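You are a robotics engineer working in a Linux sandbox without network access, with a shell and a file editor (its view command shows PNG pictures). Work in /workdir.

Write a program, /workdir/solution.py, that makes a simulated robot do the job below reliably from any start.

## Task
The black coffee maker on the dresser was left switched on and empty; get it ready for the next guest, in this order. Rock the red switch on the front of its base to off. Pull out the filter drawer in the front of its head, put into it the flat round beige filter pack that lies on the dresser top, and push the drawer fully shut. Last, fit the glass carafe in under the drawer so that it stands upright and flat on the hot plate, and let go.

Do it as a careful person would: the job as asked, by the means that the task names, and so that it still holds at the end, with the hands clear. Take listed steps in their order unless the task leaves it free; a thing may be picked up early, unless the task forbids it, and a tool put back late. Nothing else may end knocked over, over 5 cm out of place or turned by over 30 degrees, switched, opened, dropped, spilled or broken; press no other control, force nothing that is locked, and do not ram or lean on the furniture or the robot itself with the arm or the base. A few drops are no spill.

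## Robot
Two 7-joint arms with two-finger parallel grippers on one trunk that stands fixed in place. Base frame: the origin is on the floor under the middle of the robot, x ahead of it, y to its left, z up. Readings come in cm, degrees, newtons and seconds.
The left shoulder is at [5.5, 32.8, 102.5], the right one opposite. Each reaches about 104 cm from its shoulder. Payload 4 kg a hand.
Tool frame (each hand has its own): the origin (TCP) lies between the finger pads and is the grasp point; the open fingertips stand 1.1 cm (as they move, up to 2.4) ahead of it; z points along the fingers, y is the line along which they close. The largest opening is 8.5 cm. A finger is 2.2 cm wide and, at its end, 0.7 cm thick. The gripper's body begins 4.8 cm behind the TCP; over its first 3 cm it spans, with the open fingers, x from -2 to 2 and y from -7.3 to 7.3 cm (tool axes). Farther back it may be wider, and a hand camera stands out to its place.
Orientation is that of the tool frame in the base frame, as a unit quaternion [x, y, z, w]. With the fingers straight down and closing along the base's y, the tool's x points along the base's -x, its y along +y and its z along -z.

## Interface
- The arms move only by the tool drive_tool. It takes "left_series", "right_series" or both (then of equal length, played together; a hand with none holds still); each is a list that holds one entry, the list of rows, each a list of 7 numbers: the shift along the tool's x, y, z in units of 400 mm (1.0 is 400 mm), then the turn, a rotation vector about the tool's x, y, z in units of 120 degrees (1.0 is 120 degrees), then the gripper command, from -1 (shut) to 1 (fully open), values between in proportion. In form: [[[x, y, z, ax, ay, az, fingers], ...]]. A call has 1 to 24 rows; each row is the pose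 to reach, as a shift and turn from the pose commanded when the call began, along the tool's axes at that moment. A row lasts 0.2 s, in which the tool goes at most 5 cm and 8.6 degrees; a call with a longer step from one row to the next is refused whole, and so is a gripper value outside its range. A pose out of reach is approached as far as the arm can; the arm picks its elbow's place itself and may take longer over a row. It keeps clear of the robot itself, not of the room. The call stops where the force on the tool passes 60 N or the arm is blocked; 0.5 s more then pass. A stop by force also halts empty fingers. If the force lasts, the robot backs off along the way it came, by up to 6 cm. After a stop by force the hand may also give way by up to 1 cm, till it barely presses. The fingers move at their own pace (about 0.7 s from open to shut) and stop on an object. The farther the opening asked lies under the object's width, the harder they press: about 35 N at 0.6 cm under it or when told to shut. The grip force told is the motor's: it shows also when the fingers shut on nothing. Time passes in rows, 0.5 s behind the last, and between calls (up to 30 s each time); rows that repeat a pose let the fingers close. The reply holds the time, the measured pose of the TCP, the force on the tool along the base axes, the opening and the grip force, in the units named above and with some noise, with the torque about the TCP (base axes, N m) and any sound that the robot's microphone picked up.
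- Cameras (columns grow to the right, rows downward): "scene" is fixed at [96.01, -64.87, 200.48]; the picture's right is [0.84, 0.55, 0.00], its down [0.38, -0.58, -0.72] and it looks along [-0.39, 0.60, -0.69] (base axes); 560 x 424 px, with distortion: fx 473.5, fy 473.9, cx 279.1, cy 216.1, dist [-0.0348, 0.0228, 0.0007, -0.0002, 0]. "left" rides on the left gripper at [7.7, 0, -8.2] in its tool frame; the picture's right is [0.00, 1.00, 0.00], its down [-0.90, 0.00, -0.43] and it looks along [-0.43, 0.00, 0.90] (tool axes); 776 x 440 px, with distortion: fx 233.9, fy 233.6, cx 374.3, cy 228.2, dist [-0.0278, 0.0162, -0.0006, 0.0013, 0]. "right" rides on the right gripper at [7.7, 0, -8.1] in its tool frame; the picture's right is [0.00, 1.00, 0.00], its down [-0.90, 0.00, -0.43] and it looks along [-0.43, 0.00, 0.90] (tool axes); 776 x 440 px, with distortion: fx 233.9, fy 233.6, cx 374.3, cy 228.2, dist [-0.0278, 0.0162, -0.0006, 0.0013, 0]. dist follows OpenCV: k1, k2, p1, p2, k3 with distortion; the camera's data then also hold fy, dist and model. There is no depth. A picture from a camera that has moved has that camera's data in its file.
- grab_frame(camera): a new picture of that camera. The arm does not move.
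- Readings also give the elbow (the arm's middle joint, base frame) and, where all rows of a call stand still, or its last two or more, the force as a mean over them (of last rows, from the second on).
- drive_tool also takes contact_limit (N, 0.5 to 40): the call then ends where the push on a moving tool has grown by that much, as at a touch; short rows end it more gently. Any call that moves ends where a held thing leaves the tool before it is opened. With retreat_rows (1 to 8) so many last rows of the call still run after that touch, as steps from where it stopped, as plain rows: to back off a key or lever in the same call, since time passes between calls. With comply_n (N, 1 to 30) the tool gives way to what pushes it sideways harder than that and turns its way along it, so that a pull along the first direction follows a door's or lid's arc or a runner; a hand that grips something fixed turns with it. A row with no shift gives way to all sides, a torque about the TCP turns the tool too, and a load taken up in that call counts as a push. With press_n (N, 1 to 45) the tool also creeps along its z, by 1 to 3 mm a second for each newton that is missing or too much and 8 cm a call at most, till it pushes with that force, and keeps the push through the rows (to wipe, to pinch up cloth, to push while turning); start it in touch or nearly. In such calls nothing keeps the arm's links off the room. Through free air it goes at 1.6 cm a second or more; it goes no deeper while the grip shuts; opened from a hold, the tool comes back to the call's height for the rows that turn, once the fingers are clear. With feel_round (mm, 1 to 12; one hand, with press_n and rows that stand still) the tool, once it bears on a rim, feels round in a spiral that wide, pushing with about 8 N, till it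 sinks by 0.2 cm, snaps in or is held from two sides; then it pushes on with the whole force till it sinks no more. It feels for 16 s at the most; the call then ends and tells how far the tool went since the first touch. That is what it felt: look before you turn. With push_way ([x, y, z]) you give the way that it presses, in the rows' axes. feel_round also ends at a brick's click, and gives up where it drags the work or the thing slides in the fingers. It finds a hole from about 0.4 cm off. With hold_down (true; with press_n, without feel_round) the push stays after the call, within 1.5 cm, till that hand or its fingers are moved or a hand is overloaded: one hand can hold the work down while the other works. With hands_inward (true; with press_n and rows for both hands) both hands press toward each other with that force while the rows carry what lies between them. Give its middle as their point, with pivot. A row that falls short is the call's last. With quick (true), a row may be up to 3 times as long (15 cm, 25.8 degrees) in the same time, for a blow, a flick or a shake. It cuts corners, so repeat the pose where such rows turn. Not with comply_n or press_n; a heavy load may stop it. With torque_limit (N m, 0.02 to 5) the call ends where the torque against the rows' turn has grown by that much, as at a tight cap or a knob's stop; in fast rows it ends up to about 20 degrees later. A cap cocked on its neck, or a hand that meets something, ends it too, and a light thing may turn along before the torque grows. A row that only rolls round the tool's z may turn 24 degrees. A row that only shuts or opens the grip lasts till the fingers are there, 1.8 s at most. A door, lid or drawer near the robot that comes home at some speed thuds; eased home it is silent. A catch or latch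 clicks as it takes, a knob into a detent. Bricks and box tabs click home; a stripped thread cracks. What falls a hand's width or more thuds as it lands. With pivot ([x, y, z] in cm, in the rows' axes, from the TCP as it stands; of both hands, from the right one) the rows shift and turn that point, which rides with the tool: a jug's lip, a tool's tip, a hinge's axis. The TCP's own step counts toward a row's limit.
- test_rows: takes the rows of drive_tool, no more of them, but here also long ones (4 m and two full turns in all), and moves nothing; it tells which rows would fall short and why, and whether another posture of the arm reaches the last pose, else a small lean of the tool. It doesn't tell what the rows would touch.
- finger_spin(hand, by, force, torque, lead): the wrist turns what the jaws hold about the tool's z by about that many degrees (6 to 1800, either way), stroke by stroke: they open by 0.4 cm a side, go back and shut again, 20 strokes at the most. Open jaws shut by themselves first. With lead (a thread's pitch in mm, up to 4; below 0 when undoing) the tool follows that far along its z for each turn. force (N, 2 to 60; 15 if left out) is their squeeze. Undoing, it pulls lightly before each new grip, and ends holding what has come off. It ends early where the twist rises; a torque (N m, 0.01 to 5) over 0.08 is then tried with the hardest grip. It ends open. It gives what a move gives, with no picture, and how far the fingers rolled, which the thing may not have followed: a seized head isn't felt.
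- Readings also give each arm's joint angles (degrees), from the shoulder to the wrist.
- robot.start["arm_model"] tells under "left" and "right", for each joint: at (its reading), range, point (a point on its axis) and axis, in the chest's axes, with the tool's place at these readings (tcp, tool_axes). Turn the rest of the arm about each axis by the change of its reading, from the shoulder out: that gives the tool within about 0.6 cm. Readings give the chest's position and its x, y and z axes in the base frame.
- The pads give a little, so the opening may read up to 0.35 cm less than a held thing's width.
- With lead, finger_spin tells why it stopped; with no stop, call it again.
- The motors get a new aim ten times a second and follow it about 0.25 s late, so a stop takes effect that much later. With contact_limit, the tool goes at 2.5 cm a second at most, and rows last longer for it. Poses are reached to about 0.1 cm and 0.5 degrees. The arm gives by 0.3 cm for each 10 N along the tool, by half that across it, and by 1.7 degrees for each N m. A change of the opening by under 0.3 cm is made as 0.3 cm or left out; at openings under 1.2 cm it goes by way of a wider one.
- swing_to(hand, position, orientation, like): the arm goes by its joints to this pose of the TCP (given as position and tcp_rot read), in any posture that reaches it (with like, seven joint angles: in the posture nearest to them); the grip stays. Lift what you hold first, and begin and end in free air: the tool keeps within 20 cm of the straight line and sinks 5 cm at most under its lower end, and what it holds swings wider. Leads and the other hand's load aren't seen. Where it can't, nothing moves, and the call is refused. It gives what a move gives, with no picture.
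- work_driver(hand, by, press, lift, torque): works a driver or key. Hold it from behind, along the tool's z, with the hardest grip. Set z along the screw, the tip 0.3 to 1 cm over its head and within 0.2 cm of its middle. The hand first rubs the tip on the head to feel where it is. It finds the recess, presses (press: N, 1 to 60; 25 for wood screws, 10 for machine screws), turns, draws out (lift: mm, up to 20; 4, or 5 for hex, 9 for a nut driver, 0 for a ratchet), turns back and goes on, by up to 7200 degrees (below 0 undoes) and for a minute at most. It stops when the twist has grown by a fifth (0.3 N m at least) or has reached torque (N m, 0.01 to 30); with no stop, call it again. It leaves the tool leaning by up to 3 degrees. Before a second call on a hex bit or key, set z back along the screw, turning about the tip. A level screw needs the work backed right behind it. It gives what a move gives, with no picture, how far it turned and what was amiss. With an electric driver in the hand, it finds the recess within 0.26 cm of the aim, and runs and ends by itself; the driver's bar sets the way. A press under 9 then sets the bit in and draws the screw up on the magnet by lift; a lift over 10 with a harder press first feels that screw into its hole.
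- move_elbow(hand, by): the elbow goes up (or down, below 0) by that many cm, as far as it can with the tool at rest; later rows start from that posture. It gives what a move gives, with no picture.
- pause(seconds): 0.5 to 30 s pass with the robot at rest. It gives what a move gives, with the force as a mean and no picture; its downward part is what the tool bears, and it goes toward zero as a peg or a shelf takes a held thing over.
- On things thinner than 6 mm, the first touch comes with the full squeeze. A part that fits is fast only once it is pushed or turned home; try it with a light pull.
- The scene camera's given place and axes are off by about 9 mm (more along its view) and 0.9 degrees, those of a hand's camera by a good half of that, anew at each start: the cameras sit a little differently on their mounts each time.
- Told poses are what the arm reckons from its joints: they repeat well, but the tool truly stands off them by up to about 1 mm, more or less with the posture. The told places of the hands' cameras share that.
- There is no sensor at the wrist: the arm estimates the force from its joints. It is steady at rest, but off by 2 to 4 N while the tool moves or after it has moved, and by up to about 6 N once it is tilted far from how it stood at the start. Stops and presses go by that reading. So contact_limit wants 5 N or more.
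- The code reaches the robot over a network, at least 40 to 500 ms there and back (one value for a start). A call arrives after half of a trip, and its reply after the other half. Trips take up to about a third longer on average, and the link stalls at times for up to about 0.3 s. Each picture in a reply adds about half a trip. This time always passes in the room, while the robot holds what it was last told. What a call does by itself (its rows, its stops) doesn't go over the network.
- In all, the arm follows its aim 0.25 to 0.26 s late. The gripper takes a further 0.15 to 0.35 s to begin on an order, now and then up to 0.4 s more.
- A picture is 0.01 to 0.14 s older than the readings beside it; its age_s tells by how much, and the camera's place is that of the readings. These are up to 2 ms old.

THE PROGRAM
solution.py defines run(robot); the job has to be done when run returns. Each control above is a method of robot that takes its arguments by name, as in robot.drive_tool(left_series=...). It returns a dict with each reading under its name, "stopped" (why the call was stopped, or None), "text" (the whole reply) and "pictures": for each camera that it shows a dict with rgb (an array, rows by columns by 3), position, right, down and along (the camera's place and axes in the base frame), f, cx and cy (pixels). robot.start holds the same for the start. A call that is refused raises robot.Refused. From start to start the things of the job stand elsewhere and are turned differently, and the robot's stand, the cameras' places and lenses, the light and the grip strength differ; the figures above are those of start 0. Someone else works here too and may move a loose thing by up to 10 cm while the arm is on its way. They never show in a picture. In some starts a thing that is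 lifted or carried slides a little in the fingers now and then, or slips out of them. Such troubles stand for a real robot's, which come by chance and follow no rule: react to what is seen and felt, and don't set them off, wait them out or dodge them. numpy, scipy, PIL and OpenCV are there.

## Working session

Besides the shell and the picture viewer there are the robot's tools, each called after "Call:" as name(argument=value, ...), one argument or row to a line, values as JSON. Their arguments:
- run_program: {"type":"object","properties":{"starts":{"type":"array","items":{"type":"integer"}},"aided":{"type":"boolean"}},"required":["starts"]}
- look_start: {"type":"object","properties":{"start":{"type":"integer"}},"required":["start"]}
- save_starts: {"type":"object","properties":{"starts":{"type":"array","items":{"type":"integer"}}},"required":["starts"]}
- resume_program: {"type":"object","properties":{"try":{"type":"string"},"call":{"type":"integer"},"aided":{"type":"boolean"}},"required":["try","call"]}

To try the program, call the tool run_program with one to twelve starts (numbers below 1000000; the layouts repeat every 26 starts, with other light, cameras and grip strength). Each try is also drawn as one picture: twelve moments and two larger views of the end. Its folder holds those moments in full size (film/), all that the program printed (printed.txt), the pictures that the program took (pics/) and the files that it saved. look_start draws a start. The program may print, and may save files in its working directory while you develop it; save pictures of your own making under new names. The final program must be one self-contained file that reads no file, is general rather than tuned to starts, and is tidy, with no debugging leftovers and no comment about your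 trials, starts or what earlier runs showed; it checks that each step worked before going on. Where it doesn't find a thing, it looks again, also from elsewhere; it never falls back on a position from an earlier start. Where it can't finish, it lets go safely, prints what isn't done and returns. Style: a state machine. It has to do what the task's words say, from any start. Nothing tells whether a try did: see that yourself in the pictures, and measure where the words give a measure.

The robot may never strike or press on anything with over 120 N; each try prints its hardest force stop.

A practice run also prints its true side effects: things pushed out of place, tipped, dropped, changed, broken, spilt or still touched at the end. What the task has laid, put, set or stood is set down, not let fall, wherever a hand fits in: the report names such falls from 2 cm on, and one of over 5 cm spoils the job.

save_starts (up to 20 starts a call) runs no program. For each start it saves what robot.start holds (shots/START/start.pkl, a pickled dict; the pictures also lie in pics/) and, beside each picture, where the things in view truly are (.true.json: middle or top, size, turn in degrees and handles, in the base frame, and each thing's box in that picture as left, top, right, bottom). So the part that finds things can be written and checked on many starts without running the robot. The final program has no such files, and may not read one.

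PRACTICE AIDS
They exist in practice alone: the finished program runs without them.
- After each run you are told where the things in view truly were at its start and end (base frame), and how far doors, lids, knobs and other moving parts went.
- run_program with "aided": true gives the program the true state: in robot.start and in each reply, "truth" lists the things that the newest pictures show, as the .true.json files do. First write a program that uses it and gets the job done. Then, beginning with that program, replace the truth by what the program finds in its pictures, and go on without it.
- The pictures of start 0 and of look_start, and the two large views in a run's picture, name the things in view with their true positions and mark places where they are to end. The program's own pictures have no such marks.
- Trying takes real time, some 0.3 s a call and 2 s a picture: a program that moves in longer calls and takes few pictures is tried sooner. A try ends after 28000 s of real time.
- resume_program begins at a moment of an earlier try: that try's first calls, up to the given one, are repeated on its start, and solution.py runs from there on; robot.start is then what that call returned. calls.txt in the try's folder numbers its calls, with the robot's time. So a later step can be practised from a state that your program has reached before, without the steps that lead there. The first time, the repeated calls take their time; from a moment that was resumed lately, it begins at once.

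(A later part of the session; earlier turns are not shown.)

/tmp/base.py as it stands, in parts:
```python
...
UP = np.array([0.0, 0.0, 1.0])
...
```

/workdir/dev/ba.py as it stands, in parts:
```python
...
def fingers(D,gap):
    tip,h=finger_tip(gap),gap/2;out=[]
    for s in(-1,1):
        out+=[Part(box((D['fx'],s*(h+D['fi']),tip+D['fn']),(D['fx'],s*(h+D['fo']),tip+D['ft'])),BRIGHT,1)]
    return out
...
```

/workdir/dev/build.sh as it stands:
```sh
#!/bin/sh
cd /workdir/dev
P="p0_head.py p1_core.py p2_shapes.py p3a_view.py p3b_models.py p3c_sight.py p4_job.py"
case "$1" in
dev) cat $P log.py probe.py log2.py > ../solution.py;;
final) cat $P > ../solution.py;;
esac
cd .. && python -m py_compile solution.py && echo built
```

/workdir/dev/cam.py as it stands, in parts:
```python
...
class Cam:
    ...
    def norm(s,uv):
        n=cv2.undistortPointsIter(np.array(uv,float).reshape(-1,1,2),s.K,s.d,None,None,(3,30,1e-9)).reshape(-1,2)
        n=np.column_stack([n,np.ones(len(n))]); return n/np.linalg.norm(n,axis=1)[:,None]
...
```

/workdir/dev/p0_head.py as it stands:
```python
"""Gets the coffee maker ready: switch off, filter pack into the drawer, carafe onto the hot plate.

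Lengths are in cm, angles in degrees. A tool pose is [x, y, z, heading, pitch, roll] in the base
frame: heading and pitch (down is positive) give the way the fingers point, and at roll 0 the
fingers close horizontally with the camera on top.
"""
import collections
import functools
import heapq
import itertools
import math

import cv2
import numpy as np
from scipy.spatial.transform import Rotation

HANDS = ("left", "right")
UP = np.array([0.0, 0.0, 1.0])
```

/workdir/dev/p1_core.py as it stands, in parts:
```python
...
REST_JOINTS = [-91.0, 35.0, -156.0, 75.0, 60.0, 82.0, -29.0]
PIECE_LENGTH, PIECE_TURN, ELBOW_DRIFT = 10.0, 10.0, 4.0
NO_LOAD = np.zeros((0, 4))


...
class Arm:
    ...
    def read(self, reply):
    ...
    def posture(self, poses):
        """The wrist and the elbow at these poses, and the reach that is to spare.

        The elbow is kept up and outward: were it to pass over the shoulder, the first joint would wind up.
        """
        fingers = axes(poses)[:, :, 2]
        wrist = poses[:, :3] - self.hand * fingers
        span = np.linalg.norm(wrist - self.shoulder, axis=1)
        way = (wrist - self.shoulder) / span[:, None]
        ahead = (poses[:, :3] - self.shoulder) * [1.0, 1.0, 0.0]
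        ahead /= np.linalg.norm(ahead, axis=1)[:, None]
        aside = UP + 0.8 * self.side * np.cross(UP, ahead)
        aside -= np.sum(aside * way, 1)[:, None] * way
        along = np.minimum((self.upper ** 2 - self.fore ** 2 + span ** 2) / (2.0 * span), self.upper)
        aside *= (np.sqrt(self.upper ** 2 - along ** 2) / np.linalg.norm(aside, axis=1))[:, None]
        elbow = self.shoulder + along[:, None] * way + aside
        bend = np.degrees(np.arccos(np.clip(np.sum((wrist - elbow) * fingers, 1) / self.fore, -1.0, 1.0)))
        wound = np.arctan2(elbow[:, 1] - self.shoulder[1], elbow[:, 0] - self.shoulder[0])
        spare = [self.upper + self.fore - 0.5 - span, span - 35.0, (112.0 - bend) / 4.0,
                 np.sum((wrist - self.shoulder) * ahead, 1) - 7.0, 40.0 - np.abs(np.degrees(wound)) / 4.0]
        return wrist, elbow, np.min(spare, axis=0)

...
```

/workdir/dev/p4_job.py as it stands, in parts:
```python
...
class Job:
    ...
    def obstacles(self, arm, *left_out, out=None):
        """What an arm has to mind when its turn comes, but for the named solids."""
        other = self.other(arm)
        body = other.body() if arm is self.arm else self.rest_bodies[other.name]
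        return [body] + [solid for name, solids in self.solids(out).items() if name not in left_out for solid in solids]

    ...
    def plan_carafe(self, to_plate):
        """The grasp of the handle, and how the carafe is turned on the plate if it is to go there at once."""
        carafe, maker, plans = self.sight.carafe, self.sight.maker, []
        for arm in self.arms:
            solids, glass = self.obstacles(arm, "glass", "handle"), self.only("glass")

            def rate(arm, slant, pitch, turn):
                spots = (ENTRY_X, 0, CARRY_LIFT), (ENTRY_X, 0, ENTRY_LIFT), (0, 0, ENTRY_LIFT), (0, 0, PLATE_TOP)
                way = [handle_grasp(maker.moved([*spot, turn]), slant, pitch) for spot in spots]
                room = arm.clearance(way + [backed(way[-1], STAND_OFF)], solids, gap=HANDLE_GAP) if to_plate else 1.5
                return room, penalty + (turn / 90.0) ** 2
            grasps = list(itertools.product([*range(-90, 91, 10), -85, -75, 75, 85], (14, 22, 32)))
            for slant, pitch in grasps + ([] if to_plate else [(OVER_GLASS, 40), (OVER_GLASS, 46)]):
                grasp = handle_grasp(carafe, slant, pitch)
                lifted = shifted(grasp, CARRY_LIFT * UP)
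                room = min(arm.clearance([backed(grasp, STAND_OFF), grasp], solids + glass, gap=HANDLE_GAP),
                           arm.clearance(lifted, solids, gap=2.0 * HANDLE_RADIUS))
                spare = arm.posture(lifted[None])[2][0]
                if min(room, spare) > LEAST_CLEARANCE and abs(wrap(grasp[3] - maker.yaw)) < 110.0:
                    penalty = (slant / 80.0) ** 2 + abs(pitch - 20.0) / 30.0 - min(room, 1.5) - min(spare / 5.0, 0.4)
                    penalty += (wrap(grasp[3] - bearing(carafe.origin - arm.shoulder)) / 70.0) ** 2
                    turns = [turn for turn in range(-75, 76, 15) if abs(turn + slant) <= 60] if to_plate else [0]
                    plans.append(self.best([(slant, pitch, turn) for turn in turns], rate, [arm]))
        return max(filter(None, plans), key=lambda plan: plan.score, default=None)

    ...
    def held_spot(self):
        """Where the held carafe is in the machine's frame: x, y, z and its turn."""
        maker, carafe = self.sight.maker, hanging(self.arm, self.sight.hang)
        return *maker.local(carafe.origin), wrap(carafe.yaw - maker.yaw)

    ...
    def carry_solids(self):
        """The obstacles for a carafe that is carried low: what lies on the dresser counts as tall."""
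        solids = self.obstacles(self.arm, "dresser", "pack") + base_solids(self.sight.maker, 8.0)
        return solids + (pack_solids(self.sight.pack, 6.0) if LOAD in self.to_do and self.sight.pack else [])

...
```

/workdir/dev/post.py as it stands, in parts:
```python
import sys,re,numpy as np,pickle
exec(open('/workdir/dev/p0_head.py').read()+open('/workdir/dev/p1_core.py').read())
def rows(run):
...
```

```bash
cd /workdir && sed -i 's/if abs(turn + slant) <= 60\]/if abs(turn + slant) <= 50]/' dev/p4_job.py && export OMP_NUM_THREADS=1; python dev/fake.py - 3 10 19 | cut -c1-200; dev/build.sh dev
```

```text
3 [-19.  10.] [  5. -18.] -83 call3 Sl0 Dl Pl-20/30 Pl-20/30 E-45/50 Dl calr3 Cr-3/14 s80 y-30 | 36 looks 110s 3s 
10 [-14.  10.] [ -4. -21.] 148 call3 Sl0 Dl Pl-20/30 Pl-20/30 E-45/50 Dl calr3 Cr68/22 s-80 y59 | 36 looks 111s 3s 
19 [-15.   4.] [-22. -15.] -157 call3 Sl-10 Dl Pl-30/30 Pl-30/30 E-45/44 Dl Cl-87/22 s70 y-44 | 33 looks 100s 3s 
built
```

Call:
run_program(
  starts=[55,29,81,50,76,36],
  aided=true,
)

```text
start 55: the program ran to its end; ended at 346 s after 223 calls; force stops 0; side effects: none; picture: runs/033_start55/film.png
truly, at the start (base frame, cm): coffee maker switch middle [66.2, -2.5, 116.3], turned to 12.0 degrees (shut -12.0, open 12.0); coffee maker filter drawer middle [72.1, 1.5, 131.1], slid to 0.0 (shut 0.0, open 10.0); regular coffee filter pack middle [54.2, 11.3, 115.7], turned -132.0 degrees; coffee carafe middle [77.4, -14.8, 119.9], turned -83.0 degrees; coffee maker hot plate top [72.8, 1.5, 117.5], turned -90.0 degrees; top dresser drawer middle [62.3, 46.3, 90.7], slid to 0.0 (shut 0.0, open 35.2); television power key middle [71.4, 19.6, 126.0], slid to -0.0 (shut 0.0, open 0.2); television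 channel up key middle [71.4, 19.6, 129.0], slid to -0.0 (shut 0.0, open 0.2); television channel down key middle [71.4, 19.6, 132.0], slid to -0.0 (shut 0.0, open 0.2); television volume up key middle [71.4, 19.6, 135.0], slid to -0.0 (shut 0.0, open 0.2); television volume down key middle [71.4, 19.6, 138.0], slid to -0.0 (shut 0.0, open 0.2)
truly, at the end (base frame, cm): coffee maker switch middle [66.3, -2.5, 116.2], turned to -12.0 degrees (shut -12.0, open 12.0); coffee maker filter drawer middle [72.3, 1.5, 131.1], slid to 0.0 (shut 0.0, open 10.0); regular coffee filter pack middle [73.2, 1.5, 130.4], turned -157.0 degrees; coffee carafe middle [71.6, 3.1, 122.4], turned -47.0 degrees; coffee maker hot plate top [72.9, 1.5, 117.5], turned -90.0 degrees; television volume down key middle [71.4, 19.6, 138.0], slid to -0.0 (shut 0.0, open 0.2); television volume up key middle [71.4, 19.6, 135.0], slid to -0.0 (shut 0.0, open 0.2); television channel down key middle [71.4, 19.6, 132.0], slid to -0.0 (shut 0.0, open 0.2); television channel up key middle [71.4, 19.6, 129.0], slid to -0.0 (shut 0.0, open 0.2); television power key middle [71.4, 19.6, 126.0], slid to -0.0 (shut 0.0, open 0.2); television middle [72.0, 60.2, 142.2], turned -90.0 degrees
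truly, parts that move: coffee maker switch turns from -12 (shut) to 12 (open) degrees: 12 at the start, -12 to 12 on the way, -12 at the end; coffee maker filter drawer slides from 0 (shut) to 100 (open) mm: 0 at the start, 0 to 100 on the way, 0 at the end; top dresser drawer slides from 0 (shut) to 352 (open) mm: 0 at the start, 0 to 0 on the way, 0 at the end; television power key slides from 0 (shut) to 2 (open) mm: -0 at the start, -0 to -0 on the way, -0 at the end; television channel up key slides from 0 (shut) to 2 (open) mm: -0 at the start, -0 to -0 on the way, -0 at the end; television channel down key slides from 0 (shut) to 2 (open) mm: -0 at the start, -0 to -0 on the way, -0 at the end; television volume up key slides from 0 (shut) to 2 (open) mm: -0 at the start, -0 to -0 on the way, -0 at the end; television volume down key slides from 0 (shut) to 2 (open) mm: -0 at the start, -0 to -0 on the way, -0 at the end
fit_carafe: the carafe hangs too far askew in the fingers
set_carafe_aside: the carafe hangs too far askew in the fingers
The coffee maker is ready.

start 29: the program ran to its end; ended at 317 s after 236 calls; force stops 0; side effects: none; picture: runs/033_start29/film.png
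truly, at the start (base frame, cm): coffee maker switch middle [66.2, -2.5, 116.3], turned to 12.0 degrees (shut -12.0, open 12.0); coffee maker filter drawer middle [72.1, 1.5, 131.1], slid to 0.0 (shut 0.0, open 10.0); regular coffee filter pack middle [54.2, 11.3, 115.7], turned -132.0 degrees; coffee carafe middle [77.4, -14.8, 119.9], turned -83.0 degrees; coffee maker hot plate top [72.8, 1.5, 117.5], turned -90.0 degrees; top dresser drawer middle [62.3, 46.3, 90.7], slid to 0.0 (shut 0.0, open 35.2)
truly, at the end (base frame, cm): coffee maker switch middle [66.1, -2.4, 116.2], turned to -12.0 degrees (shut -12.0, open 12.0); coffee maker filter drawer middle [72.1, 1.5, 131.1], slid to 0.0 (shut 0.0, open 10.0); regular coffee filter pack middle [72.8, 1.7, 130.4], turned -157.0 degrees; coffee carafe middle [70.7, 1.7, 122.4], turned -2.0 degrees; coffee maker hot plate top [72.8, 1.5, 117.5], turned -90.0 degrees; television volume down key middle [71.4, 19.6, 138.0], slid to -0.0 (shut 0.0, open 0.2); television volume up key middle [71.4, 19.6, 135.0], slid to -0.0 (shut 0.0, open 0.2); television channel down key middle [71.4, 19.6, 132.0], slid to -0.0 (shut 0.0, open 0.2); television channel up key middle [71.4, 19.6, 129.0], slid to -0.0 (shut 0.0, open 0.2); television power key middle [71.4, 19.6, 126.0], slid to -0.0 (shut 0.0, open 0.2); television middle [72.0, 60.2, 142.2], turned -90.0 degrees
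truly, parts that move: coffee maker switch turns from -12 (shut) to 12 (open) degrees: 12 at the start, -12 to 12 on the way, -12 at the end; coffee maker filter drawer slides from 0 (shut) to 100 (open) mm: 0 at the start, 0 to 100 on the way, 0 at the end; top dresser drawer slides from 0 (shut) to 352 (open) mm: 0 at the start, 0 to 0 on the way, 0 at the end; television volume down key slides from 0 (shut) to 2 (open) mm: -0 at the start, -0 to -0 on the way, -0 at the end; television volume up key slides from 0 (shut) to 2 (open) mm: -0 at the start, -0 to -0 on the way, -0 at the end; television channel down key slides from 0 (shut) to 2 (open) mm: -0 at the start, -0 to -0 on the way, -0 at the end; television channel up key slides from 0 (shut) to 2 (open) mm: -0 at the start, -0 to -0 on the way, -0 at the end; television power key slides from 0 (shut) to 2 (open) mm: -0 at the start, -0 to -0 on the way, -0 at the end
The coffee maker is ready.

start 81: the program ran to its end; ended at 338 s after 237 calls; force stops 0; side effects: none; picture: runs/033_start81/film.png
truly, at the start (base frame, cm): coffee maker switch middle [66.2, -2.5, 116.3], turned to 12.0 degrees (shut -12.0, open 12.0); coffee maker filter drawer middle [72.1, 1.5, 131.1], slid to 0.0 (shut 0.0, open 10.0); regular coffee filter pack middle [54.2, 11.3, 115.7], turned -132.0 degrees; coffee carafe middle [77.4, -14.8, 119.9], turned -83.0 degrees; coffee maker hot plate top [72.8, 1.5, 117.5], turned -90.0 degrees; top dresser drawer middle [62.3, 46.3, 90.7], slid to 0.0 (shut 0.0, open 35.2); television channel up key middle [71.4, 19.6, 129.0], slid to -0.0 (shut 0.0, open 0.2); television channel down key middle [71.4, 19.6, 132.0], slid to -0.0 (shut 0.0, open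 0.2); television volume up key middle [71.4, 19.6, 135.0], slid to -0.0 (shut 0.0, open 0.2); television volume down key middle [71.4, 19.6, 138.0], slid to -0.0 (shut 0.0, open 0.2)
truly, at the end (base frame, cm): coffee maker switch middle [65.9, -2.5, 116.2], turned to -12.0 degrees (shut -12.0, open 12.0); coffee maker filter drawer middle [71.9, 1.5, 131.1], slid to 0.0 (shut 0.0, open 10.0); regular coffee filter pack middle [73.0, 1.7, 130.4], turned -166.0 degrees; coffee carafe middle [71.1, 2.9, 122.4], turned -49.0 degrees; coffee maker hot plate top [72.6, 1.5, 117.5], turned -90.0 degrees; television volume down key middle [71.4, 19.6, 138.0], slid to -0.0 (shut 0.0, open 0.2); television volume up key middle [71.4, 19.6, 135.0], slid to -0.0 (shut 0.0, open 0.2); television channel down key middle [71.4, 19.6, 132.0], slid to -0.0 (shut 0.0, open 0.2); television channel up key middle [71.4, 19.6, 129.0], slid to -0.0 (shut 0.0, open 0.2); television power key middle [71.4, 19.6, 126.0], slid to -0.0 (shut 0.0, open 0.2); television middle [72.0, 60.2, 142.2], turned -90.0 degrees
truly, parts that move: coffee maker switch turns from -12 (shut) to 12 (open) degrees: 12 at the start, -12 to 12 on the way, -12 at the end; coffee maker filter drawer slides from 0 (shut) to 100 (open) mm: 0 at the start, 0 to 100 on the way, 0 at the end; top dresser drawer slides from 0 (shut) to 352 (open) mm: 0 at the start, 0 to 0 on the way, 0 at the end; television channel up key slides from 0 (shut) to 2 (open) mm: -0 at the start, -0 to -0 on the way, -0 at the end; television channel down key slides from 0 (shut) to 2 (open) mm: -0 at the start, -0 to -0 on the way, -0 at the end; television volume up key slides from 0 (shut) to 2 (open) mm: -0 at the start, -0 to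 -0 on the way, -0 at the end; television volume down key slides from 0 (shut) to 2 (open) mm: -0 at the start, -0 to -0 on the way, -0 at the end; television power key slides from 0 (shut) to 2 (open) mm: -0 at the start, -0 to -0 on the way, -0 at the end
fit_carafe: the carafe hangs too far askew in the fingers
set_carafe_aside: the carafe hangs too far askew in the fingers
fit_carafe: the carafe hangs too far askew in the fingers
set_carafe_aside: the carafe hangs too far askew in the fingers
The coffee maker is ready.

start 50: the program ran to its end; ended at 244 s after 175 calls; force stops 0; side effects: none; picture: runs/033_start50/film.png
truly, at the start (base frame, cm): coffee maker switch middle [76.2, 2.5, 116.3], turned to 12.0 degrees (shut -12.0, open 12.0); coffee maker filter drawer middle [82.1, 6.5, 131.1], slid to 0.0 (shut 0.0, open 10.0); regular coffee filter pack middle [68.3, 14.5, 115.7], turned 51.0 degrees; coffee carafe middle [83.0, -22.4, 119.9], turned -122.0 degrees; coffee maker hot plate top [82.8, 6.5, 117.5], turned -90.0 degrees
truly, at the end (base frame, cm): coffee maker switch middle [76.2, 2.5, 116.2], turned to -12.0 degrees (shut -12.0, open 12.0); coffee maker filter drawer middle [82.2, 6.4, 131.1], slid to 0.0 (shut 0.0, open 10.0); coffee carafe middle [81.6, 7.6, 122.4], turned -48.0 degrees; coffee maker hot plate top [82.9, 6.4, 117.5], turned -90.0 degrees; television volume down key middle [81.4, 24.6, 138.0], slid to -0.0 (shut 0.0, open 0.2); television volume up key middle [81.4, 24.6, 135.0], slid to -0.0 (shut 0.0, open 0.2); television channel down key middle [81.4, 24.6, 132.0], slid to -0.0 (shut 0.0, open 0.2); television channel up key middle [81.4, 24.6, 129.0], slid to -0.0 (shut 0.0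, open 0.2); television power key middle [81.4, 24.6, 126.0], slid to -0.0 (shut 0.0, open 0.2)
truly, parts that move: coffee maker switch turns from -12 (shut) to 12 (open) degrees: 12 at the start, -12 to 12 on the way, -12 at the end; coffee maker filter drawer slides from 0 (shut) to 100 (open) mm: 0 at the start, 0 to 100 on the way, 0 at the end; television volume down key slides from 0 (shut) to 2 (open) mm: -0 at the start, -0 to -0 on the way, -0 at the end; television volume up key slides from 0 (shut) to 2 (open) mm: -0 at the start, -0 to -0 on the way, -0 at the end; television channel down key slides from 0 (shut) to 2 (open) mm: -0 at the start, -0 to -0 on the way, -0 at the end; television channel up key slides from 0 (shut) to 2 (open) mm: -0 at the start, -0 to -0 on the way, -0 at the end; television power key slides from 0 (shut) to 2 (open) mm: -0 at the start, -0 to -0 on the way, -0 at the end; top dresser drawer slides from 0 (shut) to 352 (open) mm: 0 at the start, 0 to 0 on the way, 0 at the end
The coffee maker is ready.

start 76: the program ran to its end; ended at 406 s after 273 calls; force stops 0; side effects: none; picture: runs/033_start76/film.png
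truly, at the start (base frame, cm): coffee maker switch middle [76.2, 2.5, 116.3], turned to 12.0 degrees (shut -12.0, open 12.0); coffee maker filter drawer middle [82.1, 6.5, 131.1], slid to 0.0 (shut 0.0, open 10.0); regular coffee filter pack middle [68.3, 14.5, 115.7], turned 51.0 degrees; coffee carafe middle [83.0, -22.4, 119.9], turned -122.0 degrees; coffee maker hot plate top [82.8, 6.5, 117.5], turned -90.0 degrees
truly, at the end (base frame, cm): coffee maker switch middle [76.0, 2.4, 116.2], turned to -12.0 degrees (shut -12.0, open 12.0); coffee maker filter drawer middle [82.0, 6.4, 131.1], slid to 0.0 (shut 0.0, open 10.0); coffee carafe middle [80.8, 6.2, 122.4], turned 0.0 degrees; coffee maker hot plate top [82.6, 6.4, 117.5], turned -90.0 degrees; television volume down key middle [81.4, 24.6, 138.0], slid to -0.0 (shut 0.0, open 0.2); television volume up key middle [81.4, 24.6, 135.0], slid to -0.0 (shut 0.0, open 0.2); television channel down key middle [81.4, 24.6, 132.0], slid to -0.0 (shut 0.0, open 0.2); television channel up key middle [81.4, 24.6, 129.0], slid to -0.0 (shut 0.0, open 0.2); television power key middle [81.4, 24.6, 126.0], slid to -0.0 (shut 0.0, open 0.2)
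truly, parts that move: coffee maker switch turns from -12 (shut) to 12 (open) degrees: 12 at the start, -12 to 12 on the way, -12 at the end; coffee maker filter drawer slides from 0 (shut) to 100 (open) mm: 0 at the start, 0 to 100 on the way, 0 at the end; television volume down key slides from 0 (shut) to 2 (open) mm: -0 at the start, -0 to -0 on the way, -0 at the end; television volume up key slides from 0 (shut) to 2 (open) mm: -0 at the start, -0 to -0 on the way, -0 at the end; television channel down key slides from 0 (shut) to 2 (open) mm: -0 at the start, -0 to -0 on the way, -0 at the end; television channel up key slides from 0 (shut) to 2 (open) mm: -0 at the start, -0 to -0 on the way, -0 at the end; television power key slides from 0 (shut) to 2 (open) mm: -0 at the start, -0 to -0 on the way, -0 at the end
fit_carafe: the left hand did not get there: out of reach
set_carafe_aside: the left hand did not get there: out of reach
fit_carafe: the left hand did not get there: out of reach
set_carafe_aside: the left hand did not get there: out of reach
fit_carafe: the left hand did not get there: out of reach
set_carafe_aside: the left hand did not get there: out of reach
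The coffee maker is ready.

start 36: the program ran to its end; ended at 319 s after 210 calls; force stops 0; side effects: none; picture: runs/033_start36/film.png
truly, at the start (base frame, cm): coffee maker switch middle [66.2, -2.5, 116.3], turned to 12.0 degrees (shut -12.0, open 12.0); coffee maker filter drawer middle [72.1, 1.5, 131.1], slid to 0.0 (shut 0.0, open 10.0); regular coffee filter pack middle [59.2, 11.2, 115.7], turned -173.0 degrees; coffee carafe middle [70.6, -21.1, 119.9], turned 148.0 degrees; coffee maker hot plate top [72.8, 1.5, 117.5], turned -90.0 degrees; top dresser drawer middle [62.3, 46.3, 90.7], slid to 0.0 (shut 0.0, open 35.2)
truly, at the end (base frame, cm): coffee maker switch middle [66.3, -2.4, 116.2], turned to -12.0 degrees (shut -12.0, open 12.0); coffee maker filter drawer middle [72.3, 1.6, 131.1], slid to 0.0 (shut 0.0, open 10.0); coffee carafe middle [71.9, -0.1, 122.4], turned 62.0 degrees; coffee maker hot plate top [73.0, 1.6, 117.5], turned -90.0 degrees; television volume down key middle [71.4, 19.6, 138.0], slid to -0.0 (shut 0.0, open 0.2); television volume up key middle [71.4, 19.6, 135.0], slid to -0.0 (shut 0.0, open 0.2); television channel down key middle [71.4, 19.6, 132.0], slid to -0.0 (shut 0.0, open 0.2); television channel up key middle [71.4, 19.6, 129.0], slid to -0.0 (shut 0.0, open 0.2); television power key middle [71.4, 19.6, 126.0], slid to -0.0 (shut 0.0, open 0.2); television middle [72.0, 60.2, 142.2], turned -90.0 degrees
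truly, parts that move: coffee maker switch turns from -12 (shut) to 12 (open) degrees: 12 at the start, -12 to 12 on the way, -12 at the end; coffee maker filter drawer slides from 0 (shut) to 100 (open) mm: 0 at the start, 0 to 100 on the way, 0 at the end; top dresser drawer slides from 0 (shut) to 352 (open) mm: 0 at the start, 0 to 0 on the way, 0 at the end; television volume down key slides from 0 (shut) to 2 (open) mm: -0 at the start, -0 to -0 on the way, -0 at the end; television volume up key slides from 0 (shut) to 2 (open) mm: -0 at the start, -0 to -0 on the way, -0 at the end; television channel down key slides from 0 (shut) to 2 (open) mm: -0 at the start, -0 to -0 on the way, -0 at the end; television channel up key slides from 0 (shut) to 2 (open) mm: -0 at the start, -0 to -0 on the way, -0 at the end; television power key slides from 0 (shut) to 2 (open) mm: -0 at the start, -0 to -0 on the way, -0 at the end
The coffee maker is ready.
```

```bash
cd /workdir; for s in 55 81; do echo == $s; grep -m1 "PRINT" -B12 -A3 runs/033_start$s/log.txt | grep -v "^TRUTH\|ERR" | cut -c1-200; done; echo == 76;  grep -m1 "PRINT" -B26 -A8 runs/033_start76/log.txt | grep -v "^TRUTH\|ERR" | cut -c1-260
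```

```text
== 55
r 258.1 close_in<take_carafe   [72.04, -8.35, 121.89, -2.3, 13.97, -0.12] F[-2.1, -0.5, 0.1] g2.67/0 q[-2, 34, -60, 90, 112, 63, -101] e[29, -34, 138] 
LOOK 29 close_in       r 0.3s q m0.00 c0.79 h0.77 p0.15 seen cg lamp None out 0.00 M[72.85  1.39 115.02 -0.40] C[ 4.83 -18.30  0.02 -82.10]
r 260.7 take_carafe<fit_carafe [75.44, -8.46, 121.07, -2.3, 13.97, -0.12] F[-2.1, -1.1, -1.1] g2.67/0 q[-1, 37, -58, 86, 114, 61, -99] e[31, -34, 136] 
r 262.8 grip<take_carafe       [75.36, -8.53, 121.25, -2.4, 13.79, -0.94] F[-1.3, -2.1, 1.2] g1.20/35 q[-1, 37, -58, 86, 114, 61, -98] e[31, -34, 136] 
r 264.6 take_carafe<fit_carafe [75.39, -8.44, 122.8, -2.11, 13.9, 0.07] F[-1.8, -0.8, -3.1] g1.16/35 q[-1, 37, -60, 84, 113, 61, -96] e[31, -34, 137] 
LOOK 30 draw_carafe_out r 0.2s q c0.79 m0.00 seen c lamp None out 0.00 M[72.85  1.39 115.02 -0.40] C[ 4.75 -17.91  1.38 -82.25] lean 2.6 hang [-5.63  8.04  3.85]
PRINT fit_carafe: the carafe hangs too far askew in the fingers
LOOK 31 draw_carafe_out r 0.2s q c0.80 m0.00 seen c lamp None out 0.00 M[72.85  1.39 115.02 -0.40] C[ 4.75 -17.88  1.40 -82.10] lean 2.7 hang [-5.61  8.01  3.84]
== 81
r 238.1 close_in<take_carafe   [72.21, -8.32, 121.87, -2.87, 13.97, -0.11] F[-2.1, 0.4, 2.8] g2.75/0 q[-4, 39, -70, 89, 117, 71, -98] e[32, -36, 135] 
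LOOK 29 close_in       r 0.4s q m0.00 c0.72 h0.71 p0.19 seen cg lamp None out 0.00 M[72.55  1.51 115.01  0.22] C[ 5.05 -18.43  0.01 -82.98]
r 240.5 take_carafe<fit_carafe [75.49, -8.48, 121.09, -2.87, 13.97, -0.11] F[-1.9, 1.6, 3.0] g2.75/0 q[-4, 42, -68, 85, 119, 68, -96] e[34, -36, 134] 
r 242.3 grip<take_carafe       [75.47, -8.51, 121.18, -3.06, 13.87, -1.03] F[-0.3, -0.5, 5.0] g1.21/29 q[-3, 42, -68, 85, 119, 68, -95] e[34, -36, 134] 
r 244.0 take_carafe<fit_carafe [75.56, -8.42, 122.81, -2.78, 13.81, -0.01] F[-0.2, 1.2, -1.4] g1.15/29 q[-4, 42, -70, 83, 118, 68, -93] e[34, -36, 134] 
LOOK 30 draw_carafe_out r 0.2s q c0.74 m0.00 seen c lamp None out 0.00 M[72.55  1.51 115.01  0.22] C[ 5.08 -18.07  1.50 -82.36] lean 2.6 hang [-5.52  8.00  3.97]
PRINT fit_carafe: the carafe hangs too far askew in the fingers
LOOK 31 draw_carafe_out r 0.2s q c0.75 m0.00 seen c lamp None out 0.00 M[72.55  1.51 115.01  0.22] C[ 5.07 -18.06  1.52 -82.23] lean 2.6 hang [-5.50  8.00  3.95]
== 76
l 200.8 travel<close_in        [81.25, -12.22, 122.42, -41.46, 14.18, 0.28] F[0.4, 0.3, -0.9] g2.73/0 q[50, 50, 63, 59, 70, -44, -109] e[27, 8, 129] 
l 201.8 mind_elbow<travel      [81.27, -12.18, 122.43, -41.51, 14.07, 0.23] F[0.4, -0.5, -1.1] g2.73/0 q[50, 49, 61, 59, 72, -43, -108] e[27, 9, 130] 
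LOOK 23 close_in       l 0.3s q m0.00 c0.62 h0.71 p0.13 seen cg lamp None out 0.00 M[82.66  6.38 115.04  0.40] C[-0.73 -30.65  0.00 -121.41]
l 203.6 close_in<take_carafe   [83.28, -14.18, 121.97, -41.16, 14.31, -0.25] F[0.7, 1.0, -1.3] g2.73/0 q[48, 53, 61, 51, 74, -41, -116] e[30, 9, 128] 
LOOK 24 close_in       l 0.2s q m0.00 c0.62 h0.68 p0.12 seen cg lamp None out 0.00 M[82.66  6.38 115.04  0.40] C[-0.79 -30.59  0.01 -121.32]
l 205.9 take_carafe<fit_carafe [85.68, -16.24, 121.1, -41.08, 14.34, -0.17] F[1.1, 0.1, -1.1] g2.73/0 q[44, 58, 61, 40, 77, -39, -124] e[32, 9, 125] 
l 207.7 grip<take_carafe       [85.58, -16.29, 121.24, -41.35, 14.14, -1.18] F[0.7, -0.9, 1.6] g1.21/36 q[44, 57, 61, 40, 77, -39, -124] e[32, 9, 125] 
l 209.4 take_carafe<fit_carafe [85.73, -16.23, 122.8, -41.02, 14.16, 0.08] F[0.9, 0.5, -3.3] g1.15/36 q[43, 57, 62, 37, 80, -40, -128] e[33, 9, 125] 
LOOK 25 draw_carafe_out l 0.2s q c0.66 m0.00 seen c lamp None out 0.00 M[82.66  6.38 115.04  0.40] C[-0.59 -30.21  1.53 -121.57] lean 2.7 hang [-5.45  8.01  3.84]
l 211.0 feel<bring_carafe      [85.97, -16.16, 122.59, -41.66, 14.53, -2.5] F[0.8, 0.4, -3.1] g1.15/36 q[42, 58, 62, 36, 80, -41, -131] e[33, 10, 124] 
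l 212.3 mind_elbow<carry       [85.95, -16.12, 122.64, -41.48, 14.61, -2.5] F[1.2, -0.7, -3.0] g1.15/36 q[41, 57, 57, 36, 84, -39, -131] e[33, 10, 125] 
l 213.8 carry<fit_carafe       [79.94, -13.85, 122.6, -34.03, 14.78, -2.84] F[0.5, -1.0, -2.6] g1.15/36 q[55, 46, 56, 61, 84, -29, -120] e[24, 8, 131] 
l 215.2 carry<fit_carafe       [73.92, -11.49, 122.64, -25.9, 14.65, -2.72] F[0.8, 0.4, -3.0] g1.15/36 q[69, 40, 61, 76, 85, -17, -119] e[16, 8, 135] 
l 216.6 carry<fit_carafe       [67.82, -9.13, 122.66, -17.93, 14.51, -2.96] F[0.9, -0.6, -3.3] g1.15/36 q[86, 39, 74, 87, 98, -10, -137] e[9, 6, 135] 
l 217.7 mind_elbow<carry       [67.84, -9.16, 122.62, -18.0, 14.52, -2.89] F[0.4, -0.5, -3.4] g1.15/36 q[86, 38, 72, 87, 100, -9, -138] e[9, 7, 135] 
l 218.9 carry<fit_carafe       [66.83, -5.76, 122.65, -9.49, 14.79, -2.55] F[0.5, -0.2, -3.2] g1.15/36 q[92, 49, 92, 88, 110, -19, -160] e[6, 1, 130] 
l 220.6 mind_elbow<carry       [66.79, -5.74, 122.63, -9.34, 14.62, -2.68] F[0.5, -1.2, -3.8] g1.15/35 q[92, 43, 84, 88, 128, -12, -173] e[6, 4, 133] left hand out of reach, approached as far as the arm can: row 1
l 221.9 carry<fit_carafe       [65.75, -2.28, 122.68, -0.49, 14.78, -2.52] F[0.9, -2.1, -4.0] g1.15/36 q[93, 59, 106, 88, 113, -29, -174] e[5, -4, 123] 
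l 222.8 mind_elbow<carry       [65.74, -2.28, 122.69, -0.66, 14.78, -2.54] F[0.7, -2.1, -3.9] g1.15/36 q[93, 59, 106, 88, 113, -29, -174] e[5, -4, 123] left hand out of reach, approached as far as the arm can: row 1
l 224.3 carry<fit_carafe       [65.13, -0.22, 122.64, 4.56, 14.83, -2.68] F[0.9, -0.8, -4.2] g1.15/35 q[84, 79, 132, 88, 93, -57, -175] e[12, -8, 110] left hand out of reach, approached as far as the arm can: row 2 (row 2: joint 7 at its end (1 is at the shoul
PRINT fit_carafe: the left hand did not get there: out of reach
LOOK 26 draw_carafe_out l 0.2s q c0.74 m0.72 seen c lamp None out 0.00 M[82.66  6.38 115.04  0.40] C[-14.67 -14.52  1.73 -75.47] lean 0.7 hang [-5.46  7.98  3.74]
l 225.8 feel<bring_carafe      [65.01, -0.19, 122.59, 4.66, 14.09, -2.61] F[0.1, -1.6, -3.8] g1.15/36 q[84, 80, 132, 88, 93, -56, -175] e[12, -8, 110] 
l 227.2 mind_elbow<carry       [65.03, -0.18, 122.58, 4.64, 14.1, -2.78] F[0.5, -1.3, -3.9] g1.15/36 q[86, 77, 128, 89, 96, -51, -175] e[10, -8, 112] left hand out of reach, approached as far as the arm can: row 1
l 228.0 carry<set_carafe_aside [65.04, -0.18, 122.57, 4.64, 14.1, -2.78] F[0.4, -1.3, -3.9] g1.15/36 q[86, 77, 128, 89, 96, -51, -175] e[10, -8, 112] left hand out of reach, approached as far as the arm can: row 1 (row 1: joint 7 at its end (1 is at the should
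PRINT set_carafe_aside: the left hand did not get there: out of reach
l 229.9 feel<let_go            [65.01, -0.18, 120.89, 4.59, 13.79, -3.29] F[0.6, -1.1, -3.0] g1.15/36 q[87, 78, 126, 91, 95, -50, -175] e[10, -8, 111] stopped in row 6 (left hand): the force on the tool changed by as much as was asked; the commanded pose now l
```

```bash
cd /workdir && grep -n "def draw_carafe_out" -A22 dev/p4_job.py; grep -n "def plan_carafe" -A28 dev/p4_job.py; grep "^TRUTH" runs/033_start29/log.txt | tail -16 | cut -c1-170
```

```text
598:    def draw_carafe_out(self):
599-        """Brings the held carafe upright, low over the dresser and away from the machine."""
600-        x, y, z, _ = self.held_spot()
601-        if z > CARRY_LIFT + 0.3 and x > ENTRY_X + 1.0 and abs(y) < 10.0:
602-            self.arm.go(shifted(self.arm.pose, (ENTRY_X - x) * level(self.sight.maker.yaw)), step=1.0)
603-        self.watch_carafe()
604-        (x, y, _, turn), solids = self.held_spot(), self.carry_solids()
605-
606-        def rate(arm, ahead, aside):
607-            pose = self.held_at(x + ahead, y + aside, CARRY_LIFT, turn)
608-            return arm.clearance(pose, solids), math.hypot(ahead, aside) / 4.0
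609-        plan = self.best(list(itertools.product((0.0, -2.0, 2.0), repeat=2)), rate, [self.arm])
610-        ahead, aside = plan.choice if plan else (0.0, 0.0)
611-        self.bring_carafe((x + ahead, y + aside, CARRY_LIFT, turn))
612-
613-    def carry_solids(self):
614-        """The obstacles for a carafe that is carried low: what lies on the dresser counts as tall."""
615-        solids = self.obstacles(self.arm, "dresser", "pack") + base_solids(self.sight.maker, 8.0)
616-        return solids + (pack_solids(self.sight.pack, 6.0) if LOAD in self.to_do and self.sight.pack else [])
617-
618-    def set_carafe_down(self, x, y, z, turn):
619-        """Lowers the carafe till it stands at a spot, lets go of it and draws the hand back."""
620-        self.watch_carafe()
533:    def plan_carafe(self, to_plate):
534-        """The grasp of the handle, and how the carafe is turned on the plate if it is to go there at once."""
535-        carafe, maker, plans = self.sight.carafe, self.sight.maker, []
536-        for arm in self.arms:
537-            solids, glass = self.obstacles(arm, "glass", "handle"), self.only("glass")
538-
539-            def rate(arm, slant, pitch, turn):
540-                spots = (ENTRY_X, 0, CARRY_LIFT), (ENTRY_X, 0, ENTRY_LIFT), (0, 0, ENTRY_LIFT), (0, 0, PLATE_TOP)
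541-                way = [handle_grasp(maker.moved([*spot, turn]), slant, pitch) for spot in spots]
542-                room = arm.clearance(way + [backed(way[-1], STAND_OFF)], solids, gap=HANDLE_GAP) if to_plate else 1.5
543-                return room, penalty + (turn / 90.0) ** 2
544-            grasps = list(itertools.product([*range(-90, 91, 10), -85, -75, 75, 85], (14, 22, 32)))
545-            for slant, pitch in grasps + ([] if to_plate else [(OVER_GLASS, 40), (OVER_GLASS, 46)]):
546-                grasp = handle_grasp(carafe, slant, pitch)
547-                lifted = shifted(grasp, CARRY_LIFT * UP)
548-                room = min(arm.clearance([backed(grasp, STAND_OFF), grasp], solids + glass, gap=HANDLE_GAP),
549-                           arm.clearance(lifted, solids, gap=2.0 * HANDLE_RADIUS))
550-                spare = arm.posture(lifted[None])[2][0]
551-                if min(room, spare) > LEAST_CLEARANCE and abs(wrap(grasp[3] - maker.yaw)) < 110.0:
552-                    penalty = (slant / 80.0) ** 2 + abs(pitch - 20.0) / 30.0 - min(room, 1.5) - min(spare / 5.0, 0.4)
553-                    penalty += (wrap(grasp[3] - bearing(carafe.origin - arm.shoulder)) / 70.0) ** 2
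554-                    turns = [turn for turn in range(-75, 76, 15) if abs(turn + slant) <= 50] if to_plate else [0]
555-                    plans.append(self.best([(slant, pitch, turn) for turn in turns], rate, [arm]))
556-        return max(filter(None, plans), key=lambda plan: plan.score, default=None)
557-
558-    def take_carafe(self, to_plate):
559-        """Grips the handle and lifts the carafe just off the dresser; returns the turn planned for the plate."""
560-        choice = self.close_in("carafe", lambda: self.take_turn(self.plan_carafe(to_plate), "take the carafe"),
561-                               handle_grasp, HANDLE_GAP)
TRUTH calibrate maker [ 72.8   1.5 115. ] 0.0 0 sw -12.0 dr 0.0 pack [ 0.   0.2 14.7] 0 car [  4.85 -18.36   0.  ] -83.0 0
TRUTH close_in maker [ 72.8   1.5 115. ] 0.0 0 sw -12.0 dr 0.0 pack [ 0.   0.2 14.7] 0 car [  1.37 -22.93   0.  ] -77.0 0
TRUTH search maker [ 72.8   1.5 115. ] 0.0 0 sw -12.0 dr 0.0 pack [ 0.   0.2 14.7] 0 car [  1.37 -22.93   0.  ] -77.0 0
TRUTH search maker [ 72.8   1.5 115. ] 0.0 0 sw -12.0 dr 0.0 pack [ 0.   0.2 14.7] 0 car [  1.37 -22.93   0.  ] -77.0 0
TRUTH search maker [ 72.8   1.5 115. ] 0.0 0 sw -12.0 dr 0.0 pack [ 0.   0.2 14.7] 0 car [  1.37 -22.93   0.  ] -77.0 0
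TRUTH close_in maker [ 72.8   1.5 115. ] 0.0 0 sw -12.0 dr 0.0 pack [ 0.   0.2 14.7] 0 car [  1.37 -22.93   0.  ] -77.0 0
TRUTH close_in maker [ 72.8   1.5 115. ] 0.0 0 sw -12.0 dr 0.0 pack [ 0.   0.2 14.7] 0 car [  1.37 -22.93   0.  ] -77.0 0
TRUTH close_in maker [ 72.8   1.5 115. ] 0.0 0 sw -12.0 dr 0.0 pack [ 0.   0.2 14.7] 0 car [  1.37 -22.93   0.  ] -77.0 0
TRUTH draw_carafe_out maker [ 72.8   1.5 115. ] 0.0 0 sw -12.0 dr 0.0 pack [ 0.   0.2 14.7] 0 car [  1.23 -22.73   1.5 ] -78.0 2
TRUTH fit_carafe maker [ 72.8   1.5 115. ] 0.0 0 sw -12.0 dr 0.0 pack [ 0.   0.2 14.7] 0 car [-14.74  -0.65   0.6 ] -7.0 7
TRUTH fit_carafe maker [ 72.8   1.5 115. ] 0.0 0 sw -12.0 dr 0.0 pack [ 0.   0.2 14.7] 0 car [-11.13  -0.38   2.7 ] -5.0 11
TRUTH fit_carafe maker [ 72.8   1.5 115. ] 0.0 0 sw -12.0 dr 0.0 pack [ 0.   0.2 14.7] 0 car [-7.72  0.23  3.4 ] -2.0 0
TRUTH fit_carafe maker [ 72.8   1.5 115. ] 0.0 0 sw -12.0 dr 0.0 pack [ 0.   0.2 14.7] 0 car [-4.02  0.23  3.4 ] -2.0 0
TRUTH set_carafe_down maker [ 72.8   1.5 115. ] 0.0 0 sw -12.0 dr 0.0 pack [ 0.   0.2 14.7] 0 car [0.08 0.13 3.5 ] -2.0 1
TRUTH set_carafe_down maker [ 72.8   1.5 115. ] 0.0 0 sw -12.0 dr 0.0 pack [ 0.   0.2 14.7] 0 car [-0.02  0.13  2.5 ] -2.0 0
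TRUTH review maker [ 72.8   1.5 115. ] 0.0 0 sw -12.0 dr 0.0 pack [ 0.   0.2 14.7] 0 car [-0.02  0.13  2.5 ] -2.0 0
```

```bash
cd /workdir && python - <<'E'
p='dev/p4_job.py'; s=open(p).read()
def rep(a,b):
    global s
    assert s.count(a)==1,(s.count(a),a); s=s.replace(a,b)
rep("(x, y, _, turn), solids = self.held_spot(), self.carry_solids()","""(x, y, _, turn), solids = self.held_spot(), self.obstacles(self.arm, "dresser")""")
open(p,'w').write(s)
p='dev/p1_core.py'; s=open(p).read()
rep("""        The elbow is kept up and outward: were it to pass over the shoulder, the first joint would wind up.
""","""        The elbow is kept up and outward: were it to pass over the shoulder, the first joint would wind up.
        Where the fingers turn inward, it is lowered till they dip under the forearm's line, or the wrist would.
""")
rep("""        aside = UP + 0.8 * self.side * np.cross(UP, ahead)
        aside -= np.sum(aside * way, 1)[:, None] * way
        along = np.minimum((self.upper ** 2 - self.fore ** 2 + span ** 2) / (2.0 * span), self.upper)
        aside *= (np.sqrt(self.upper ** 2 - along ** 2) / np.linalg.norm(aside, axis=1))[:, None]
        elbow = self.shoulder + along[:, None] * way + aside
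""","""        aside = UP + self.side * ELBOW_LEANS[:, None, None] * np.cross(UP, ahead)
        aside -= np.sum(aside * way, -1, keepdims=True) * way
        along = np.minimum((self.upper ** 2 - self.fore ** 2 + span ** 2) / (2.0 * span), self.upper)
        aside *= (np.sqrt(self.upper ** 2 - along ** 2) / np.linalg.norm(aside, axis=-1))[..., None]
        elbows = self.shoulder + along[:, None] * way + aside
        forearms = (wrist - elbows) / self.fore
        bent = (forearms[..., 2] - fingers[:, 2] > 0.3) | (self.side * np.cross(forearms, fingers)[..., 2] > 0.6)
        bent[-1] = True
        elbow = elbows[np.argmax(bent, 0), np.arange(len(poses))]
""")
rep("""PIECE_LENGTH, PIECE_TURN, ELBOW_DRIFT = 10.0, 10.0, 4.0
""","""PIECE_LENGTH, PIECE_TURN, ELBOW_DRIFT = 10.0, 10.0, 4.0
ELBOW_LEANS = np.array([0.8, 1.0, 1.3, 1.7, 2.2])
""")
open(p,'w').write(s)
E
export OMP_NUM_THREADS=1; (Q=1 python dev/fake.py - 0 1 2 3 4 5 6 7 8 9 10 11 12 > /tmp/c1.txt &  Q=1 python dev/fake.py - 13 14 15 16 17 18 19 20 21 22 23 24 25 > /tmp/c2.txt; wait); cat /tmp/c1.txt /tmp/c2.txt
```

```text
0 q1 -96 53 q2 14 q3 -156 -50 q5 111 q6 10 103 q7 103 ez 128 ey 13 calls 153 21 14 16  []
1 q1 -89 42 q2 16 q3 -156 -44 q5 108 q6 41 101 q7 92 ez 131 ey 14 calls 128 14 14 13  []
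2 q1 -89 50 q2 15 q3 -156 -58 q5 115 q6 37 108 q7 100 ez 134 ey 14 calls 136 21 15 14  []
3 q1 -90 52 q2 13 q3 -157 -58 q5 118 q6 31 112 q7 106 ez 127 ey 17 calls 156 20 14 17  []
4 q1 -94 49 q2 16 q3 -156 -56 q5 111 q6 9 115 q7 108 ez 127 ey 12 calls 172 32 15 23  []
5 q1 -89 38 q2 18 q3 -155 -55 q5 111 q6 10 104 q7 103 ez 127 ey 19 calls 149 22 14 25  []
6 q1 -96 52 q2 15 q3 -156 -50 q5 108 q6 9 101 q7 98 ez 129 ey 13 calls 177 27 16 22  []
7 q1 -89 50 q2 15 q3 -156 -53 q5 110 q6 10 111 q7 106 ez 131 ey 14 calls 148 23 14 22  []
8 q1 -89 41 q2 15 q3 -156 -62 q5 112 q6 34 106 q7 102 ez 134 ey 20 calls 131 15 14 14  []
9 q1 -98 55 q2 11 q3 -157 -51 q5 111 q6 9 114 q7 102 ez 127 ey 6 calls 212 38 27 22  []
10 q1 -89 52 q2 13 q3 -157 -58 q5 109 q6 10 112 q7 105 ez 126 ey 17 calls 168 27 14 23  []
11 q1 -99 55 q2 11 q3 -157 -52 q5 112 q6 16 115 q7 102 ez 125 ey 6 calls 167 31 16 17  []
12 q1 -101 43 q2 10 q3 -157 -56 q5 111 q6 5 107 q7 98 ez 126 ey 13 calls 164 31 17 15  []
13 q1 -97 50 q2 15 q3 -156 -57 q5 111 q6 32 108 q7 100 ez 127 ey 14 calls 154 23 14 14  []
14 q1 -89 41 q2 17 q3 -156 -64 q5 112 q6 32 106 q7 95 ez 134 ey 20 calls 128 15 14 13  []
15 q1 -89 29 q2 14 q3 -155 -55 q5 114 q6 11 97 q7 101 ez 132 ey 24 calls 144 23 15 20  []
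16 q1 -110 49 q2 15 q3 -157 -56 q5 111 q6 21 113 q7 104 ez 124 ey 17 calls 156 25 14 14  []
17 q1 -101 45 q2 13 q3 -157 -53 q5 112 q6 10 107 q7 97 ez 129 ey 12 calls 176 34 17 22  []
18 q1 -102 43 q2 13 q3 -157 -55 q5 111 q6 34 107 q7 99 ez 129 ey 13 calls 160 27 16 14  []
19 q1 -89 41 q2 13 q3 -156 -55 q5 110 q6 11 106 q7 104 ez 129 ey 20 calls 144 18 14 23  []
20 q1 -89 50 q2 15 q3 -156 -58 q5 113 q6 10 108 q7 105 ez 134 ey 14 calls 141 20 16 18  []
21 q1 -89 49 q2 16 q3 -156 -56 q5 111 q6 14 113 q7 107 ez 134 ey 17 calls 140 20 15 19  []
22 q1 -156 -52 q2 12 q3 -160 -102 q5 109 q6 51 110 q7 101 ez 122 ey 41 calls 141 27 14 16  []
23 q1 -89 36 q2 14 q3 -156 -58 q5 111 q6 11 107 q7 107 ez 127 ey 22 calls 150 25 17 23  []
24 q1 -89 29 q2 14 q3 -155 -27 q5 128 q6 -105 97 q7 177 ez 122 ey 20 calls 143 22 14 19  []
25 q1 -96 53 q2 17 q3 -155 -49 q5 120 q6 5 108 q7 110 ez 116 ey 13 calls 164 25 14 23  []
```

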